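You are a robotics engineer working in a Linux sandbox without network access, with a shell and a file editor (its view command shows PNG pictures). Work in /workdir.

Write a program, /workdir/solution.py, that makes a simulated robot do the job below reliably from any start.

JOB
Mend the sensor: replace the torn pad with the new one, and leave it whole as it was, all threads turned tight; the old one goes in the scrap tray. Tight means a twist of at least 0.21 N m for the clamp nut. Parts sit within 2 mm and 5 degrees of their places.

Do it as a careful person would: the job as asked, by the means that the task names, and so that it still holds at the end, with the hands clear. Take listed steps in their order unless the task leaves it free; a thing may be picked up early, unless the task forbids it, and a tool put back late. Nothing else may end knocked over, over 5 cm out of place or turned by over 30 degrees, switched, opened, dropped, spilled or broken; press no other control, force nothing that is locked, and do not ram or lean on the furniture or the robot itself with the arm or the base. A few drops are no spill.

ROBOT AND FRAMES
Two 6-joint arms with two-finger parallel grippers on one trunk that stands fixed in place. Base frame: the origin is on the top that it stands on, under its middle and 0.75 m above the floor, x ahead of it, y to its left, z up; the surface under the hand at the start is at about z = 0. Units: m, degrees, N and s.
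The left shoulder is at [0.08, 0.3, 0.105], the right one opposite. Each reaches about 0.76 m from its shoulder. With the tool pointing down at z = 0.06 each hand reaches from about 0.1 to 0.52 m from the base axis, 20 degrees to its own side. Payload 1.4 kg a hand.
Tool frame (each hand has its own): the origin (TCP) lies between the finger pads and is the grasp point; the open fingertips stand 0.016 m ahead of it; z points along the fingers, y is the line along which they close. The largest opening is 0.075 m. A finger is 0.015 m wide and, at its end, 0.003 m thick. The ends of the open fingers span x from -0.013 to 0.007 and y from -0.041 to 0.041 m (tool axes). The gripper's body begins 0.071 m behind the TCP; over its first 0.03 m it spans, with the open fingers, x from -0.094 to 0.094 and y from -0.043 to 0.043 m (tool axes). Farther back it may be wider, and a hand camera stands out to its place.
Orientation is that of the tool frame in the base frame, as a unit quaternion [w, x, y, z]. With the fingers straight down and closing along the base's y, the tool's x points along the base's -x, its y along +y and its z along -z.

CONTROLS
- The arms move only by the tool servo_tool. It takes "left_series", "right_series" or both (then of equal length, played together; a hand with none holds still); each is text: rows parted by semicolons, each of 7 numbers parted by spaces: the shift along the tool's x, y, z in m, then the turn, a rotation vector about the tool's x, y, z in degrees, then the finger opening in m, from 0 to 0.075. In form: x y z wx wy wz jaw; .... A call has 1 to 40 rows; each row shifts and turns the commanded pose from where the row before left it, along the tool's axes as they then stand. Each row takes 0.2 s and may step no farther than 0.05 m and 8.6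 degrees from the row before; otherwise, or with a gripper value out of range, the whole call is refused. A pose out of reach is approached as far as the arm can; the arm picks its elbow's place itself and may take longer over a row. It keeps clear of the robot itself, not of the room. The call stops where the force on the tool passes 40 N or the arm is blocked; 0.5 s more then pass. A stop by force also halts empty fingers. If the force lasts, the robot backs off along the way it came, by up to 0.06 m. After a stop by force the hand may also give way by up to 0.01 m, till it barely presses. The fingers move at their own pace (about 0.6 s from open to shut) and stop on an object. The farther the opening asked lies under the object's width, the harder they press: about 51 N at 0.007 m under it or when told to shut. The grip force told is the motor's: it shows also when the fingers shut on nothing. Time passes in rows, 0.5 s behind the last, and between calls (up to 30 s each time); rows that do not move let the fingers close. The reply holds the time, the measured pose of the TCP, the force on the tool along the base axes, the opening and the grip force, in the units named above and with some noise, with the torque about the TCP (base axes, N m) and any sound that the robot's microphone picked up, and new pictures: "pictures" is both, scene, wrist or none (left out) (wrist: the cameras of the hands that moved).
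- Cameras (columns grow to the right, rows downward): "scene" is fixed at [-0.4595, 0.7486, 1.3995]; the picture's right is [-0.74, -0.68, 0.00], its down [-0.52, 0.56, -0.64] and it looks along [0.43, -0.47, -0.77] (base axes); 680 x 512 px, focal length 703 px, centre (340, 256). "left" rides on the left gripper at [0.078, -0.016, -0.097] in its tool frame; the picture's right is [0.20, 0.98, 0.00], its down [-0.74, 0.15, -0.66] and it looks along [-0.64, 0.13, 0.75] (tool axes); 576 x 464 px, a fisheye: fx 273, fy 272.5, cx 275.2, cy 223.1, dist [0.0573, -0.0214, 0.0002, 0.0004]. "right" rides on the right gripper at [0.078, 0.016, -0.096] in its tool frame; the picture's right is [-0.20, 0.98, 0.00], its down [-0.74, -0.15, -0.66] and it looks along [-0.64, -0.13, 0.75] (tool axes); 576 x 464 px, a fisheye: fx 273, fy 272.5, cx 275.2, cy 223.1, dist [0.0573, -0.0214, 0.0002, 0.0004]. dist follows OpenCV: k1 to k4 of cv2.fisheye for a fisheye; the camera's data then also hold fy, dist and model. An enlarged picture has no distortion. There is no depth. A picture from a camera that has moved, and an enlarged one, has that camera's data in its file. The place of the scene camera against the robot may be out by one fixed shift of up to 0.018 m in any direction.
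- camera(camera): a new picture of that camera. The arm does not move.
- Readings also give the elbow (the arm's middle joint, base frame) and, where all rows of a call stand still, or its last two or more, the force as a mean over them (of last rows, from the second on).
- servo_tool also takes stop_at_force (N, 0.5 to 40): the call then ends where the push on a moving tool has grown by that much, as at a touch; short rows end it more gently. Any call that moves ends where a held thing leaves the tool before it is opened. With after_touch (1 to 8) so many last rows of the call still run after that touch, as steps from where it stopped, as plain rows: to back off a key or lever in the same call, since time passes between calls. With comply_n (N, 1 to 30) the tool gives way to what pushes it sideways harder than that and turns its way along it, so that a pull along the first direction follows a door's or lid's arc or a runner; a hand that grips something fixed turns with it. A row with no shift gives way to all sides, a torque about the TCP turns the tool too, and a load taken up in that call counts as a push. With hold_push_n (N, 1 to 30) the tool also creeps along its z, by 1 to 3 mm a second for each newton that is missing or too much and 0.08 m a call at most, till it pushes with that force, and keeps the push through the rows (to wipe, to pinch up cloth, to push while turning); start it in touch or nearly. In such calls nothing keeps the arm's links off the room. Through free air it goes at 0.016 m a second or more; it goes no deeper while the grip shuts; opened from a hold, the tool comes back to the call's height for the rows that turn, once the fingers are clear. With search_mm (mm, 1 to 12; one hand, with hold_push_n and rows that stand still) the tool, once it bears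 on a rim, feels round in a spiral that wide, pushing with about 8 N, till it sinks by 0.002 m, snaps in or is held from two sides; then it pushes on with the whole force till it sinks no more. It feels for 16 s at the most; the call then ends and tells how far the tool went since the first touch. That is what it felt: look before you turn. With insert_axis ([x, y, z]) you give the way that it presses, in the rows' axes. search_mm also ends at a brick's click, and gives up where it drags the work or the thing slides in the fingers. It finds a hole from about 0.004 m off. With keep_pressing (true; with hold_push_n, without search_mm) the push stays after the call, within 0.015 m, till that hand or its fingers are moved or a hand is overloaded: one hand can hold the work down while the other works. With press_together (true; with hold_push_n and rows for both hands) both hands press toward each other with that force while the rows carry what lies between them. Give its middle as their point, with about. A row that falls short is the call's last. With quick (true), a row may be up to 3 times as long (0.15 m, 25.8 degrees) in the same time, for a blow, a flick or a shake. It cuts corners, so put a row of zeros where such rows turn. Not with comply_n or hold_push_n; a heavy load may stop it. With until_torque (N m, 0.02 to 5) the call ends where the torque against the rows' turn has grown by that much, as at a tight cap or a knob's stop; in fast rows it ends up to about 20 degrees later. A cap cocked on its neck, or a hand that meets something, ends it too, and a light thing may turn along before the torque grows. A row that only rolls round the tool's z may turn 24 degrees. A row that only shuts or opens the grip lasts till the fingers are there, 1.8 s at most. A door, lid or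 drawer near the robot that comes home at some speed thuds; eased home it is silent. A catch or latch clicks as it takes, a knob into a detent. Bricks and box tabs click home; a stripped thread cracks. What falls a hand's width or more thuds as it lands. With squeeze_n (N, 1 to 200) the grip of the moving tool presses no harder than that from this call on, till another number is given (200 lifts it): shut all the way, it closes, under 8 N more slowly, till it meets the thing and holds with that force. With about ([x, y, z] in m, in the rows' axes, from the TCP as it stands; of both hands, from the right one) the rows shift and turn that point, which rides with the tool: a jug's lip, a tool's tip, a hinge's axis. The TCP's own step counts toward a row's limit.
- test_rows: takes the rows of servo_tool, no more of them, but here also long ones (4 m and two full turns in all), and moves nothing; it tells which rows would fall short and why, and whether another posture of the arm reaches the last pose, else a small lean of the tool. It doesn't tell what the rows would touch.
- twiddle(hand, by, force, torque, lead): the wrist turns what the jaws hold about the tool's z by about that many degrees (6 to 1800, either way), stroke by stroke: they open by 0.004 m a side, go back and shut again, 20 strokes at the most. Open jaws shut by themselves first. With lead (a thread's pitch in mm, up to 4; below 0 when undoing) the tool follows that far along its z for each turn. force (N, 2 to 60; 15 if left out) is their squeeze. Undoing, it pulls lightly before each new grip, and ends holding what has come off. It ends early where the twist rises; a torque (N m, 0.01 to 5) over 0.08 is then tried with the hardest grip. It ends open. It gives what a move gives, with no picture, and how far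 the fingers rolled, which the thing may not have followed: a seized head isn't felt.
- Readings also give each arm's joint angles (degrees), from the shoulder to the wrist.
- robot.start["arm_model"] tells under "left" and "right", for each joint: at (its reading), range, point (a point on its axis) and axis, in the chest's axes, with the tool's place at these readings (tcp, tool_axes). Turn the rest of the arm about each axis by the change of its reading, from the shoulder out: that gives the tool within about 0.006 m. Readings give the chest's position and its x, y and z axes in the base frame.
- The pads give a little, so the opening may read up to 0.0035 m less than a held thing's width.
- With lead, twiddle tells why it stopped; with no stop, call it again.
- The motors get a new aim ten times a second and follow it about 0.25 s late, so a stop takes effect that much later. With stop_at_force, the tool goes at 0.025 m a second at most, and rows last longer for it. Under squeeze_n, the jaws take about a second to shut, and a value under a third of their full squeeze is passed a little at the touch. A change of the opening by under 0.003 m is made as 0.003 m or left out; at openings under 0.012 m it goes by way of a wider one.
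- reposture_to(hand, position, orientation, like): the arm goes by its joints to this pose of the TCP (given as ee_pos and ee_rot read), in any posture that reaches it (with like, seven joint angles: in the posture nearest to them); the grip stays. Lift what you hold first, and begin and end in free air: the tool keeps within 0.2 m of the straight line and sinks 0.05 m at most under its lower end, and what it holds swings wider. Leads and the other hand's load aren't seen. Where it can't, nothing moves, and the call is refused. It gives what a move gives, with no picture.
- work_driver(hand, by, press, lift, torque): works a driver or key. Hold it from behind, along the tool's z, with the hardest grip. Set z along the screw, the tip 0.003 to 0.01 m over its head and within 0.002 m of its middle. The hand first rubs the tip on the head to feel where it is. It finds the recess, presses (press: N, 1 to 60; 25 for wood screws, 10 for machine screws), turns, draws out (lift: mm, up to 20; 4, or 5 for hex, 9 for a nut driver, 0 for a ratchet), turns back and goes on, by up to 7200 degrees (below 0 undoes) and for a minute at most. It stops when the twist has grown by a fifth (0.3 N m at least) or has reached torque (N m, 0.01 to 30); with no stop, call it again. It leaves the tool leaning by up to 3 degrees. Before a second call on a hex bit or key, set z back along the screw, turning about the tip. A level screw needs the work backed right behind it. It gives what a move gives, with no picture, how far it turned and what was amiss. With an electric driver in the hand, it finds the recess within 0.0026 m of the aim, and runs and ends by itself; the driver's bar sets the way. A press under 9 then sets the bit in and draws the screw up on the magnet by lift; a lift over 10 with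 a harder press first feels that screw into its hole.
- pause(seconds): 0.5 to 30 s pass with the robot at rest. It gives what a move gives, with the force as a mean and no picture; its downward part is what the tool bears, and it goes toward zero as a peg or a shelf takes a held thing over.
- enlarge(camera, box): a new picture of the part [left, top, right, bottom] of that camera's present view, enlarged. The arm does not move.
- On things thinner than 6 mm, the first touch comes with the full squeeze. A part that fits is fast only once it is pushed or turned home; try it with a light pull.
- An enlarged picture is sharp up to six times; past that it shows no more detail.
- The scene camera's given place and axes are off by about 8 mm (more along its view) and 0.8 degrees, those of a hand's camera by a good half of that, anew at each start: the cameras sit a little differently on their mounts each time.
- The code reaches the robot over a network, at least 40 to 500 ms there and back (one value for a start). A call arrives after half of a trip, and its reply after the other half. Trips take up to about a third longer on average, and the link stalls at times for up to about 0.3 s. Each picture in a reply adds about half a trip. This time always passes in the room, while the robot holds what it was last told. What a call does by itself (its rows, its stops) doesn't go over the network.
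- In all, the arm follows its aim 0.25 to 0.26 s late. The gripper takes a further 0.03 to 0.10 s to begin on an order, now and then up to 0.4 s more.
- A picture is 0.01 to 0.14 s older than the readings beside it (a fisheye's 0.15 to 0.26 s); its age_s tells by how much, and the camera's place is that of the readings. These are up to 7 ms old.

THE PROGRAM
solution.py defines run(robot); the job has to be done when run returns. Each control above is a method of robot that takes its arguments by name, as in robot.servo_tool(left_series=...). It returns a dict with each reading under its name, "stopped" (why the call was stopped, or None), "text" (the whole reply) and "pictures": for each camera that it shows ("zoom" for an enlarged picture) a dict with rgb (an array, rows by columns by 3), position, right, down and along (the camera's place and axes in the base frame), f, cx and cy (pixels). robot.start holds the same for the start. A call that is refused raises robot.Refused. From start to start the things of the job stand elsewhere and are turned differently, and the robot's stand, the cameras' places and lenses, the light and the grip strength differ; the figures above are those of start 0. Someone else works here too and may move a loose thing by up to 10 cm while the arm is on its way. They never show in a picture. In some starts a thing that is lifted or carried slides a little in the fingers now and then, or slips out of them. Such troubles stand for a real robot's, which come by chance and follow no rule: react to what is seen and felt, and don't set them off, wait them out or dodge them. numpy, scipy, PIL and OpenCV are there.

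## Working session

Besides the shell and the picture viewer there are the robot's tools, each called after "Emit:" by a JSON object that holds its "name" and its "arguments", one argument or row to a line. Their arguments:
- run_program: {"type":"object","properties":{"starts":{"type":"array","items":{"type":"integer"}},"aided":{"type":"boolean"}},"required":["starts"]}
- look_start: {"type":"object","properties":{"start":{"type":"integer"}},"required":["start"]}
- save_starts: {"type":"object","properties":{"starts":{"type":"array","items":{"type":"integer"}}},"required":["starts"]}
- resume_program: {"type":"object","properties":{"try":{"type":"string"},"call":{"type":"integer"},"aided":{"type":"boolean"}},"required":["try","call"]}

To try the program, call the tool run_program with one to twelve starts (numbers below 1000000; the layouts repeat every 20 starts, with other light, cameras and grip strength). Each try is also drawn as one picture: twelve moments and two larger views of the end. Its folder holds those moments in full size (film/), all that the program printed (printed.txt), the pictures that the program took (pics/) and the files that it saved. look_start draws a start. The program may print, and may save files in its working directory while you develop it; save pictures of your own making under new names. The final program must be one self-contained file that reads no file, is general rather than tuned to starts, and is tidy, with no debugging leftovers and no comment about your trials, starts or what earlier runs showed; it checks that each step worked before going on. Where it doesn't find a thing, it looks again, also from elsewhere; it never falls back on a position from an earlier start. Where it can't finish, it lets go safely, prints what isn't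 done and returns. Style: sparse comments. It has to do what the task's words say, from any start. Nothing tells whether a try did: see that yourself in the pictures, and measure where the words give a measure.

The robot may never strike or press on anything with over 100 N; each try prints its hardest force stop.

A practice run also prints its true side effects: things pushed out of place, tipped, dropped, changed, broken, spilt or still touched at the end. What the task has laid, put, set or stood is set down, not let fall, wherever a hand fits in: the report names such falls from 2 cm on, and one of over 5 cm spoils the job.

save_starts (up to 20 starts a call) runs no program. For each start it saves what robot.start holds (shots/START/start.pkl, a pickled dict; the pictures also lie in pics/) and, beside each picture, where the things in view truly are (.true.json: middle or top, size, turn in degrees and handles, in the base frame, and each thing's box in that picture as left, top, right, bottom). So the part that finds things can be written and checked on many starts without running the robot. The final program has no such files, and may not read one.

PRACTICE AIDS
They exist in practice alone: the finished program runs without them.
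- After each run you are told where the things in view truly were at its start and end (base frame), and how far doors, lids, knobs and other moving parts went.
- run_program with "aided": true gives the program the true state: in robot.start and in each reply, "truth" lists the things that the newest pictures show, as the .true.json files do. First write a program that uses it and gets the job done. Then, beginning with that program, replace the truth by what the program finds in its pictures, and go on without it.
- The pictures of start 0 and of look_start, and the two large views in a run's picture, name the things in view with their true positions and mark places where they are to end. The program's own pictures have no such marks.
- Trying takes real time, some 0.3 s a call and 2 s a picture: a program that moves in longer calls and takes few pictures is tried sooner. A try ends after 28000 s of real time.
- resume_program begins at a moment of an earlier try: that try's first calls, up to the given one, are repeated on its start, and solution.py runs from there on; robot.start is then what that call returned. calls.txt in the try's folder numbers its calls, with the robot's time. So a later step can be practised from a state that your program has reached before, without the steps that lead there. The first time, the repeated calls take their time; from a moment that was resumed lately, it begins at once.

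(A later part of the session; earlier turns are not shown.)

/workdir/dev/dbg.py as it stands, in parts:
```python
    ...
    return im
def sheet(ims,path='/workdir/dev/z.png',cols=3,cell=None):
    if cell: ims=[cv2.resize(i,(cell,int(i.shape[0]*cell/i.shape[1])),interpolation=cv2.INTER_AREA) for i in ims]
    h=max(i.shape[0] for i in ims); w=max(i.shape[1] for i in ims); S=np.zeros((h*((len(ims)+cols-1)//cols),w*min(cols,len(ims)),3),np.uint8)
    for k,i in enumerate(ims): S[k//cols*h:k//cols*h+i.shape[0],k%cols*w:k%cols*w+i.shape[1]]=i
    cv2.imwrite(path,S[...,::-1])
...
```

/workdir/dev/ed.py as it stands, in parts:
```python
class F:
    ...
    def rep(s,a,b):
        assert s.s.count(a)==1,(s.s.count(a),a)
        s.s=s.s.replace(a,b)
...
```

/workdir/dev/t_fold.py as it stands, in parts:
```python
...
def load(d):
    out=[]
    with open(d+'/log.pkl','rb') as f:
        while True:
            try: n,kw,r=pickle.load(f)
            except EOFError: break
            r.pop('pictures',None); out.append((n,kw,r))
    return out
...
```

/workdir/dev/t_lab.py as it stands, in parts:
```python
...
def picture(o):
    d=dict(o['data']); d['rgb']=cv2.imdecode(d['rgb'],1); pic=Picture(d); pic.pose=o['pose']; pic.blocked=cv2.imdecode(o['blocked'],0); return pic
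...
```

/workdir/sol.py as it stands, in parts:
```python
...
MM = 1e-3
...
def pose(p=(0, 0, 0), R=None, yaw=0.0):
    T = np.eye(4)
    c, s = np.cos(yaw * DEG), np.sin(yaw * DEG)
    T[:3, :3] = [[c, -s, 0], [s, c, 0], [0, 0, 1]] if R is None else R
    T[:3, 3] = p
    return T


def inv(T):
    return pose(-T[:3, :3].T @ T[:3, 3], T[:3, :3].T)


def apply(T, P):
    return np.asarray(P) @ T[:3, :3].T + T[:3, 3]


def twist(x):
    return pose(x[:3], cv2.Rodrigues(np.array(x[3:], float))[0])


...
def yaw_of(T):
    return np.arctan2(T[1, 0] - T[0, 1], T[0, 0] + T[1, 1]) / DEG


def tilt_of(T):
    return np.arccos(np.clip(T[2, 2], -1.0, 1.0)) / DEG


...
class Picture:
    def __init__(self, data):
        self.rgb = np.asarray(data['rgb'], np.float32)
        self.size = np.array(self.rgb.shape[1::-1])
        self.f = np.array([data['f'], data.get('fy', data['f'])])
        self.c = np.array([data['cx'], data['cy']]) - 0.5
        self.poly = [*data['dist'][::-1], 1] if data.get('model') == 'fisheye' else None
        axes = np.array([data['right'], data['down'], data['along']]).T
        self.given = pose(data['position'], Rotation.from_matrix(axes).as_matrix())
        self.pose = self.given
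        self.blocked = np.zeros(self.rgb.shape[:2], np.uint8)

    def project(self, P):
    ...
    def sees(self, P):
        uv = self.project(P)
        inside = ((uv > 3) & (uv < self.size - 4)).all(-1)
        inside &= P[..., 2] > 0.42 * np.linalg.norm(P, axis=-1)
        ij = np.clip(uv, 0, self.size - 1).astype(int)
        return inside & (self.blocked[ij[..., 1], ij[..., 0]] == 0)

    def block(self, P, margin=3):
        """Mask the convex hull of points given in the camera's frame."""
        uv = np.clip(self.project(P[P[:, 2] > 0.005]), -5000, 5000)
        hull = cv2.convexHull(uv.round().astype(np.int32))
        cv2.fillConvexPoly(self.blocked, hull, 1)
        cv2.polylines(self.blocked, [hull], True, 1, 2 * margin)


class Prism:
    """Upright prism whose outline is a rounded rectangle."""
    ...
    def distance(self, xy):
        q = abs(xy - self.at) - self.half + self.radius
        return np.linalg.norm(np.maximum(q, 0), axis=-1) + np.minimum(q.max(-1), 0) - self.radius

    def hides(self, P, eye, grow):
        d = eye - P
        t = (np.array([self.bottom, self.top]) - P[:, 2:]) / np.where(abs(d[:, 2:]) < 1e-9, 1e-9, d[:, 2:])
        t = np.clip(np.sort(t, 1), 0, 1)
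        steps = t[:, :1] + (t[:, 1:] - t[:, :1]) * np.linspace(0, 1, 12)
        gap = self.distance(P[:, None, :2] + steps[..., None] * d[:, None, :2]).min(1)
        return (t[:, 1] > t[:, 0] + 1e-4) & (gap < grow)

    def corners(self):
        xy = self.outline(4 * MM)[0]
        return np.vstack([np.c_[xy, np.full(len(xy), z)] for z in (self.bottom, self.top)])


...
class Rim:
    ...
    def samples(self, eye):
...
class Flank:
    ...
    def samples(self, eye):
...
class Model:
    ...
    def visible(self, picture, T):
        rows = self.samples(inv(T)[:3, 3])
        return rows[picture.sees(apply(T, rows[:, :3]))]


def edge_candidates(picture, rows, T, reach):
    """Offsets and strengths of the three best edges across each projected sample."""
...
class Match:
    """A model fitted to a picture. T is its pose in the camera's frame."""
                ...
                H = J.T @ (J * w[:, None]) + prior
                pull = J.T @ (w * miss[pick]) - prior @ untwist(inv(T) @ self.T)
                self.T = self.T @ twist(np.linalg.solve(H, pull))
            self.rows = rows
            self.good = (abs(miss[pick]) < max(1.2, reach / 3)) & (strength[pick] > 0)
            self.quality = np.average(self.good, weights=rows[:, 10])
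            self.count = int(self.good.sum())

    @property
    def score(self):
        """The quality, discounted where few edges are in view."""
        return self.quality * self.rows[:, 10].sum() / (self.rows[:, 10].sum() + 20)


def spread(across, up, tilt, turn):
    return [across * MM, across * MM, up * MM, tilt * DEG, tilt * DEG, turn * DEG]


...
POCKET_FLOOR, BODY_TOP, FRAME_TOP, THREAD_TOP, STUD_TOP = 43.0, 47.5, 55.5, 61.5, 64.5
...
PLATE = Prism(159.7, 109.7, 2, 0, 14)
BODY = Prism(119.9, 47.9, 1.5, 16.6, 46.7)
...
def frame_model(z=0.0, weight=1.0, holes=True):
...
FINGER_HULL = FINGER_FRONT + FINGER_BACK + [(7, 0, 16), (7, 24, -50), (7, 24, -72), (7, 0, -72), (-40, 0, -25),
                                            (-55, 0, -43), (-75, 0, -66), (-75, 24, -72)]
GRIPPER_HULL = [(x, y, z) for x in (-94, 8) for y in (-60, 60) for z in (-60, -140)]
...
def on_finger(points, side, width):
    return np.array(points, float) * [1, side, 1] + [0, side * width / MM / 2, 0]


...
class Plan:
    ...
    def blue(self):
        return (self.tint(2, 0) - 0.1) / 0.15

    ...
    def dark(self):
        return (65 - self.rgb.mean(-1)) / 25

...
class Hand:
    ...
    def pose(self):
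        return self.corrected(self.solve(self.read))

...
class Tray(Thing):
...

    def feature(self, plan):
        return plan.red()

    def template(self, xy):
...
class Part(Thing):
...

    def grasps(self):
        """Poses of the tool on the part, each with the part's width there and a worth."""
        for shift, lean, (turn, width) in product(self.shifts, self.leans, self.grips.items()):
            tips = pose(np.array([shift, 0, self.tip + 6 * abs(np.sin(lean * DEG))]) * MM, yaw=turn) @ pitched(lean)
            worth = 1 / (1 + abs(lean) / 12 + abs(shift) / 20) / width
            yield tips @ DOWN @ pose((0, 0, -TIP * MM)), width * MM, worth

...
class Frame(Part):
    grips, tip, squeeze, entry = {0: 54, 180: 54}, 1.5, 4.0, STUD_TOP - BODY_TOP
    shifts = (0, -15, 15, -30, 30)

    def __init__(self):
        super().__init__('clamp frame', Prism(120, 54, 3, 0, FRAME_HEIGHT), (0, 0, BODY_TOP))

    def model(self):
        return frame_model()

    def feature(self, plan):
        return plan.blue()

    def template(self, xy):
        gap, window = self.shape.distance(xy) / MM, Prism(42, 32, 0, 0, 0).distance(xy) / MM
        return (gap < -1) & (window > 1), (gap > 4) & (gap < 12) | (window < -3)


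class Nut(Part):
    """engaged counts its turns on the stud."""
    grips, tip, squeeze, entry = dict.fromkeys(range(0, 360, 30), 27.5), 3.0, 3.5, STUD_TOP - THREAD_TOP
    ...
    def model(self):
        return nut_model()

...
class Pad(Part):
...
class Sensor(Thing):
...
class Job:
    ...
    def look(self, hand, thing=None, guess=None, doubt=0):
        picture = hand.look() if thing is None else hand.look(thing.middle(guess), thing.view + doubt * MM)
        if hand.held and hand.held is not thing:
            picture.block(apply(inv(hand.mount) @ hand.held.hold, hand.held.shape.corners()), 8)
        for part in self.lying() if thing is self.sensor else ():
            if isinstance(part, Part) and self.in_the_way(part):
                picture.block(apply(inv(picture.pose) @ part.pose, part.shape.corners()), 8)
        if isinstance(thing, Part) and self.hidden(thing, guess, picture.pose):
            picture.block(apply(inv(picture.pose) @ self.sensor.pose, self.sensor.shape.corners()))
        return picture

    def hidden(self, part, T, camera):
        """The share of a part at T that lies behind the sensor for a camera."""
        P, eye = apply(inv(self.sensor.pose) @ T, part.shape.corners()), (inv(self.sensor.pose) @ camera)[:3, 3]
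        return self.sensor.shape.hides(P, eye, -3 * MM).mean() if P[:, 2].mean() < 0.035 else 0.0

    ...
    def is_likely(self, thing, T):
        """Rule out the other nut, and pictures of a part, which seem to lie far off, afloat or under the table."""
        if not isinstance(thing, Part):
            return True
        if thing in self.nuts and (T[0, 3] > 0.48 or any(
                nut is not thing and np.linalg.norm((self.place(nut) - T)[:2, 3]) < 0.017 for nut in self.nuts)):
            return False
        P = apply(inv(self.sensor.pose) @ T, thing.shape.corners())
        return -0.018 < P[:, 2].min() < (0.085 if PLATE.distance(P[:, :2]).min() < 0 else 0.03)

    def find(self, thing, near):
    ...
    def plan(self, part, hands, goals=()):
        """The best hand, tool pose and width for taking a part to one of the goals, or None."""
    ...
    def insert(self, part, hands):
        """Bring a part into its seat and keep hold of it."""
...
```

View /workdir/pics/m.png

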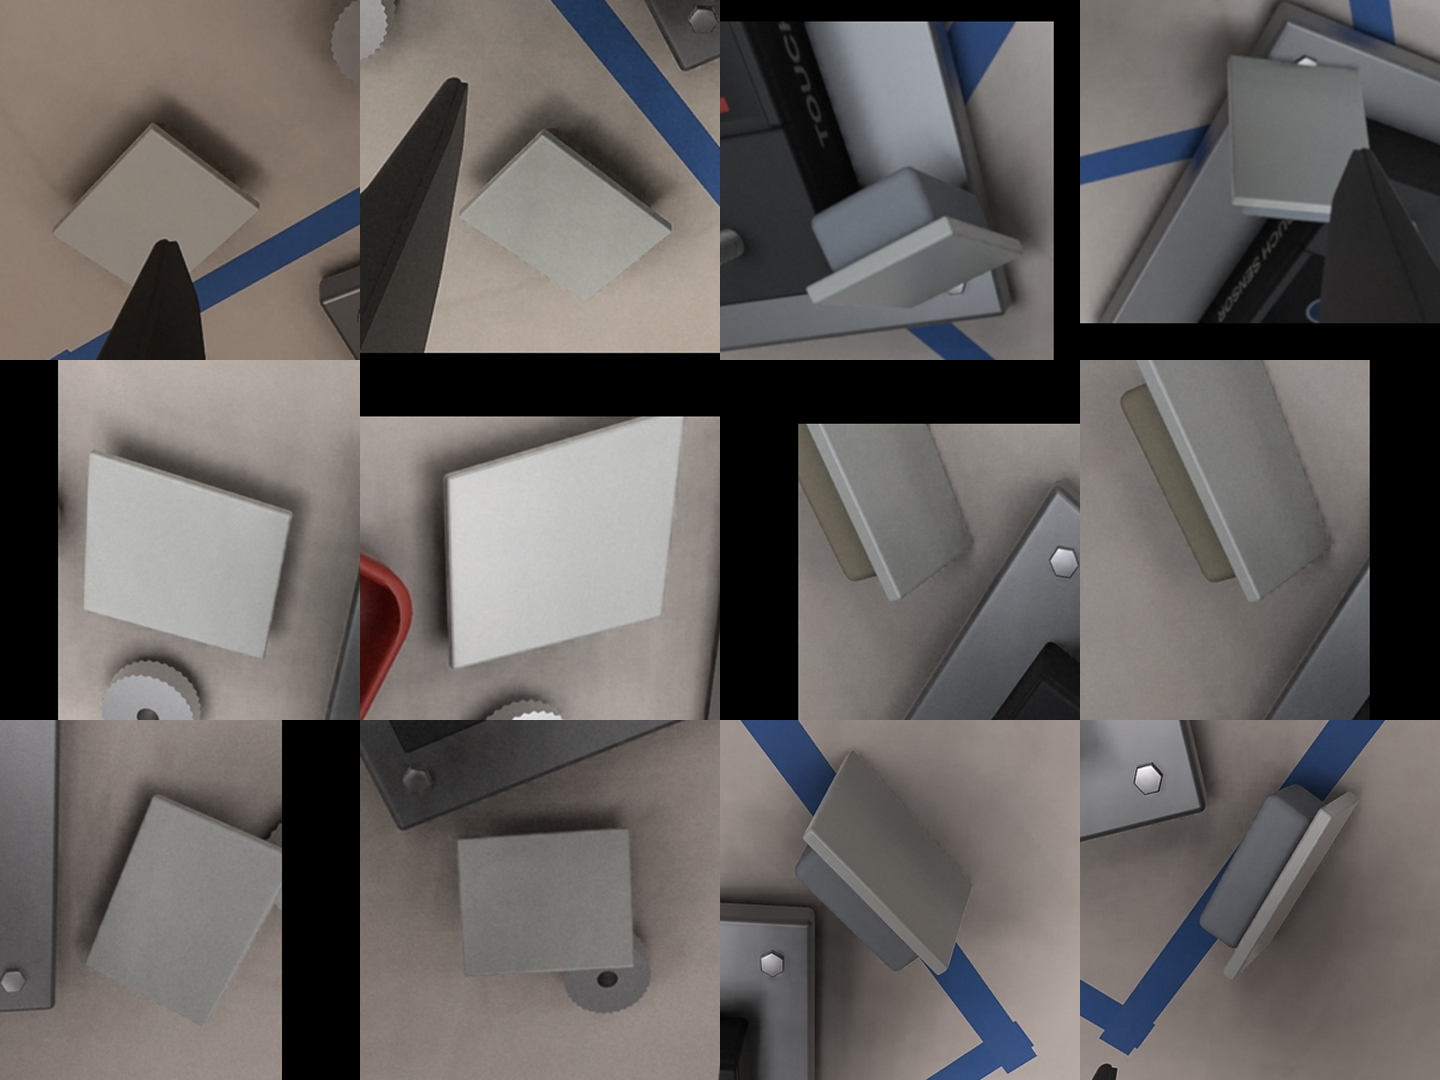

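```bash
cd /workdir; cat dev/ed.py; cat > /tmp/e.py <<'EOF'
import sys; sys.path.insert(0,'/workdir/dev'); from ed import F
with F('20_vision.py') as f:
    f.rep("""        self.blocked = np.zeros(self.rgb.shape[:2], np.uint8)
""","""        self.blocked, self.screens = np.zeros(self.rgb.shape[:2], np.uint8), []
""")
    f.rep("""        rows = self.samples(inv(T)[:3, 3])
        return rows[picture.sees(apply(T, rows[:, :3]))]
""","""        rows = self.samples(inv(T)[:3, 3])
        for camera, prism in picture.screens:
            rows = rows[~prism.hides(apply(camera @ T, rows[:, :3]), camera[:3, 3], 2 * MM)]
        return rows[picture.sees(apply(T, rows[:, :3]))]
""")
with F('60_job.py') as f:
    f.rep("""        if isinstance(thing, Part) and self.hidden(thing, guess, picture.pose):
            picture.block(apply(inv(picture.pose) @ self.sensor.pose, self.sensor.shape.corners()))
""","""        if isinstance(thing, Part) and not thing.seated and thing is not hand.held:
            picture.screens.append((inv(self.sensor.pose) @ picture.pose, self.sensor.screen))
""")
    f.rep("""        return -0.018 < P[:, 2].min() < (0.085 if PLATE.distance(P[:, :2]).min() < 0 else 0.03)
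""","""        sunk = (BODY.top * (BODY.distance(P[:, :2]) < -0.012) - P[:, 2]).max()
        return sunk < 0.018 and P[:, 2].min() < (0.085 if PLATE.distance(P[:, :2]).min() < 0 else 0.03)
""")
    f.rep('''"""Rule out the other nut, and pictures of a part, which seem to lie far off, afloat or under the table."""''',
          '''"""Rule out the other nut, and what only looks like a part: it seems to lie far off, afloat or sunk."""''')
with F('50_things.py') as f:
    f.rep("""    def feature(self, plan):
        return plan.blue() if self.frame.seated else plan.dark()
""","""    @property
    def screen(self):
        \"\"\"The bulk that may hide a loose part.\"\"\"
        return Prism(120, 54, 3, 0, FRAME_TOP - 4) if self.frame.seated else Prism(120, 48, 2, 0, BODY_TOP - 4)

    def feature(self, plan):
        return plan.blue() if self.frame.seated else plan.dark()
""")
    f.rep("""    def model(self):
        return frame_model()

""","""    def model(self):
        return frame_model()

    def match(self, picture, guess, doubt):
        \"\"\"A loose frame may lean on the sensor, and then lies higher or lower than guessed.\"\"\"
        best, eye, middle = super().match(picture, guess, doubt), picture.pose[:3, 3], self.middle(guess)
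        if self.seated or doubt < 20 or best.score > 0.8:
            return best
        starts = [pose(eye + (middle - eye) * (z - eye[2]) / (middle[2] - eye[2]), yaw=yaw_of(guess)) @ lean
                  for z in (0.01, 0.035, 0.06) for lean in self.rests]
        return self.rematch(picture, best, starts, (24, 16, 8, 2))

""")
    f.rep("""    shifts = (0, -15, 15, -30, 30)
""","""    shifts = (0, -15, 15, -30, 30)
    rests = [twist(np.radians([0, 0, 0, roll, pitch, 0])) for roll in (-25, 0, 25) for pitch in range(-40, 41, 20)]
""")
    f.rep("""    def grasps(self):
        \"\"\"Poses of the tool on the part, each""","""    def rematch(self, picture, best, starts, reaches):
        \"\"\"The best of a match and those that begin at other poses of the part's middle.\"\"\"
        starts = [inv(picture.pose) @ T @ pose(-self.middle(pose())) for T in starts]
        others = sorted((Match(picture, self.model(), T, spread(6, 6, 6, 6), reaches) for T in starts), key=lambda m: m.score)
        others += [Match(picture, self.model(), other.T, spread(4, 4, 10, 6), (8, 5, 3, 2)) for other in others[-5:]]
        return max([best] + others, key=lambda m: m.score + 0.01 * (m is best))

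    def grasps(self):
        \"\"\"Poses of the tool on the part, each""")
EOF
python /tmp/e.py; dev/build.sh
cat > dev/t_drop.py <<'EOF'
"""Offline: recorded pictures of dropped parts against the present code."""
import sys,pickle,glob,time; sys.path[:0]=['/workdir/dev','/workdir']
from dbg import *
import sol
from sol import *
class J(Job):
    def __init__(s,o):
        s.hands=[]; s.frame,s.nuts,s.old,s.new=Frame(),[Nut(-1),Nut(1)],Pad(True),Pad(False); s.sensor,s.tray=Sensor(s.frame,s.nuts),Tray()
        s.things=[s.sensor,s.tray,s.frame,*s.nuts,s.old,s.new]
        for t,a,b in zip(s.things,o['seated'],o['poses']): t.seated,t.pose=a,b
        s.part=[t for t in s.things if t.name==o['name']][0]
def pic(o,j):
    p=Picture(o['data']); p.pose=o['pose']
    for hull in (on_finger(FINGER_HULL,-1,o['width']),on_finger(FINGER_HULL,1,o['width']),GRIPPER_HULL): p.block(apply(inv(o['mount']),np.array(hull)*MM))
    if not o['wide']: p.screens.append((inv(j.sensor.pose)@p.pose,j.sensor.screen))
    return p
def true(o):
    nm='pad' if o['name']=='new pad' else o['name']; T={t['name']:t for t in o['truth']+o['own']}
    if nm not in T: return None,None
    return np.array(T[nm]['centre'])+np.r_[o['sensor'][:2,3]-T['touch sensor']['centre'][:2],0],T[nm]['tilt']
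def items(name,runs='*'):
    for f in sorted(glob.glob('/workdir/pics/drop_%s.pkl'%runs)):
        for o in pickle.load(open(f,'rb')):
            if name in o['name']: yield f[-11:-4],o
if __name__=='__main__':
    for r,o in items('frame'):
        if o['wide']: continue
        j=J(o); p=pic(o,j); t=time.time(); m=j.part.match(p,o['guess'],o['doubt']); T=p.pose@m.T; c,tilt=true(o)
        if c is None: continue
        e=(apply(T,[0,0,0.004])-c)*1000; ok=m.quality>j.part.enough[0] and m.count>j.part.enough[1] and j.is_likely(j.part,T)
        print(r,o['n'],o['doubt'],'q %.2f n %d'%(m.quality,m.count),e.round(),'tilt %.0f/%d'%(tilt_of(T),tilt),('OK' if abs(e).max()<12 else 'FALSE') if ok else '-','%.1fs'%(time.time()-t))
EOF
python dev/t_drop.py
```

```text
class F:
    def __init__(s,p): s.p='/workdir/src/'+p; s.s=open(s.p).read()
    def rep(s,a,b):
        assert s.s.count(a)==1,(s.s.count(a),a)
        s.s=s.s.replace(a,b)
    def cut(s,a,b,new):
        i=s.s.index(a); j=s.s.index(b,i+1); s.s=s.s[:i]+new+s.s[j:]
    def __enter__(s): return s
    def __exit__(s,e,*a):
        if e is None: open(s.p,'w').write(s.s)
_start0 287 22 q 1.00 n 221 [-4.  1.  0.] tilt 20/21 OK 0.3s
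_start0 288 6 q 0.00 n 43 [ 32. -81.  -9.] tilt 0/21 - 0.1s
_start0 289 8 q 1.00 n 221 [-4. -2.  0.] tilt 21/21 OK 0.1s
start41 261 22 q 0.80 n 232 [ 1.  0. -3.] tilt 2/0 OK 2.1s
start41 262 6 q 0.00 n 87 [  7. -14. -65.] tilt 0/0 - 0.1s
start41 263 8 q 0.79 n 227 [ 1. -0. -4.] tilt 4/0 OK 0.3s
start41 289 22 q 0.84 n 224 [ 1.  2. -1.] tilt 35/35 OK 2.4s
start41 290 22 q 0.56 n 82 [ 44.  -6. -15.] tilt 33/35 - 2.4s
start41 291 22 q 0.46 n 140 [ 35.  27. -36.] tilt 2/35 - 2.9s
start41 292 22 q 0.41 n 75 [ 46. -25. -18.] tilt 26/35 - 2.5s
start41 295 22 q 0.55 n 81 [ 20.  -4. -38.] tilt 33/35 - 2.4s
start41 296 22 q 0.52 n 57 [ 51. -51. -39.] tilt 1/35 - 2.2s
start41 297 22 q 0.37 n 106 [ 47. -27. -16.] tilt 36/35 - 2.2s
start41 298 22 q 0.25 n 64 [39. -3. 11.] tilt 41/35 - 2.4s
start41 301 22 q 0.87 n 248 [ 3. -0. -0.] tilt 36/35 OK 2.2s
start41 302 22 q 0.49 n 148 [ 38.  26. -37.] tilt 19/35 - 3.0s
start41 303 22 q 0.33 n 46 [ 40. -70. -39.] tilt 1/35 - 2.3s
start41 304 22 q 0.30 n 82 [ 43. -39.   2.] tilt 8/35 - 2.4s
start41 307 22 q 0.62 n 122 [ 32. -27. -38.] tilt 40/35 - 2.3s
start41 308 22 q 0.66 n 75 [ 55. -63. -42.] tilt 2/35 - 2.2s
start41 309 6 q 0.00 n 42 [  9. -57. -42.] tilt 0/35 - 0.1s
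start41 310 8 q 0.62 n 69 [ 51. -60. -41.] tilt 2/35 - 0.2s
start43 260 22 q 1.00 n 241 [5. 4. 1.] tilt 19/21 OK 0.3s
start43 261 6 q 0.02 n 4 [ 57. -85.  -9.] tilt 0/21 - 0.1s
start43 262 8 q 0.99 n 293 [7. 4. 0.] tilt 20/21 OK 0.1s
start44 273 22 q 1.00 n 271 [ 0.  1. -0.] tilt 14/15 OK 0.3s
start44 274 6 q 0.16 n 19 [  3. -33. -55.] tilt 0/15 - 0.1s
start44 275 8 q 0.99 n 266 [1. 0. 0.] tilt 15/15 OK 0.1s
start44 303 22 q 0.87 n 261 [ 3. -0. -2.] tilt 20/21 OK 0.3s
start44 304 6 q 0.00 n 51 [-68. -84.  -9.] tilt 0/21 - 0.1s
start44 305 8 q 0.86 n 254 [ 3. -2. -1.] tilt 20/21 OK 0.1s
start46 255 22 q 0.88 n 278 [ 1. -0. -4.] tilt 16/163 OK 0.3s
start46 256 6 q 0.04 n 2 [-27.  91.  -8.] tilt 0/163 - 0.1s
start46 257 8 q 0.96 n 312 [ 0. -0. -0.] tilt 17/163 OK 0.3s
start52 359 22 q 0.99 n 317 [-4. -2. -1.] tilt 8/8 OK 0.4s
start52 360 6 q 0.00 n 19 [-63. 108.  -8.] tilt 0/8 - 0.1s
start52 361 8 q 0.97 n 307 [-2. -0. -1.] tilt 8/8 OK 0.1s
start52 544 22 q 0.94 n 282 [-2. -0. -2.] tilt 38/38 OK 2.9s
start52 545 22 q 0.33 n 59 [ 48.  56. -20.] tilt 9/38 - 2.9s
start52 546 22 q 0.28 n 72 [ 31. -59. -48.] tilt 39/38 - 2.9s
start52 547 22 q 0.26 n 47 [-10.  42. -13.] tilt 49/38 - 2.1s
start52 550 22 q 0.97 n 273 [ 1.  1. -1.] tilt 38/38 OK 2.4s
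start52 551 22 q 0.99 n 278 [ 1.  1. -1.] tilt 38/38 OK 2.5s
start52 552 22 q 0.26 n 71 [ 8. 56.  7.] tilt 4/38 - 2.2s
start52 553 22 q 0.30 n 87 [ 32. -61. -44.] tilt 34/38 - 2.2s
start52 556 22 q 0.61 n 83 [ 32.  10. -50.] tilt 8/38 - 2.1s
start52 557 22 q 0.95 n 241 [-1.  2. -2.] tilt 38/38 OK 2.4s
start52 558 22 q 0.54 n 88 [-18.  64.  -2.] tilt 47/38 - 2.2s
start52 559 22 q 0.30 n 51 [ 21.  71. -37.] tilt 40/38 - 2.4s
start52 562 22 q 0.90 n 242 [-1. -2. -2.] tilt 37/38 OK 0.3s
start52 563 6 q 0.00 n 47 [-16.  56. -42.] tilt 0/38 - 0.1s
start52 564 8 q 0.97 n 266 [-1.  0. -1.] tilt 38/38 OK 0.1s
start52 588 22 q 0.98 n 266 [-1.  2.  1.] tilt 15/16 OK 0.3s
start52 589 6 q 0.00 n 28 [ -6.  34. -55.] tilt 0/16 - 0.1s
start52 590 8 q 0.98 n 266 [-1.  0.  1.] tilt 15/16 OK 0.0s
start55 271 22 q 0.95 n 299 [ 2. -1. -1.] tilt 25/25 OK 0.3s
start55 272 22 q 0.38 n 95 [-19.  60.  24.] tilt 38/25 - 2.4s
start55 273 22 q 0.32 n 97 [ 22. -73. -23.] tilt 29/25 - 3.4s
start55 276 22 q 1.00 n 221 [ 4.  1. -0.] tilt 25/25 OK 0.3s
start55 277 6 q 0.06 n 8 [-10. 114. -25.] tilt 0/25 - 0.1s
start55 278 8 q 1.00 n 221 [3. 1. 0.] tilt 25/25 OK 0.1s
_start9 272 22 q 0.94 n 306 [-1. -0.  1.] tilt 0/0 OK 0.3s
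_start9 273 6 q 0.00 n 0 [-65.  60.  -0.] tilt 0/0 - 0.1s
_start9 274 8 q 0.99 n 319 [-1. -0.  0.] tilt 0/0 OK 0.1s
```

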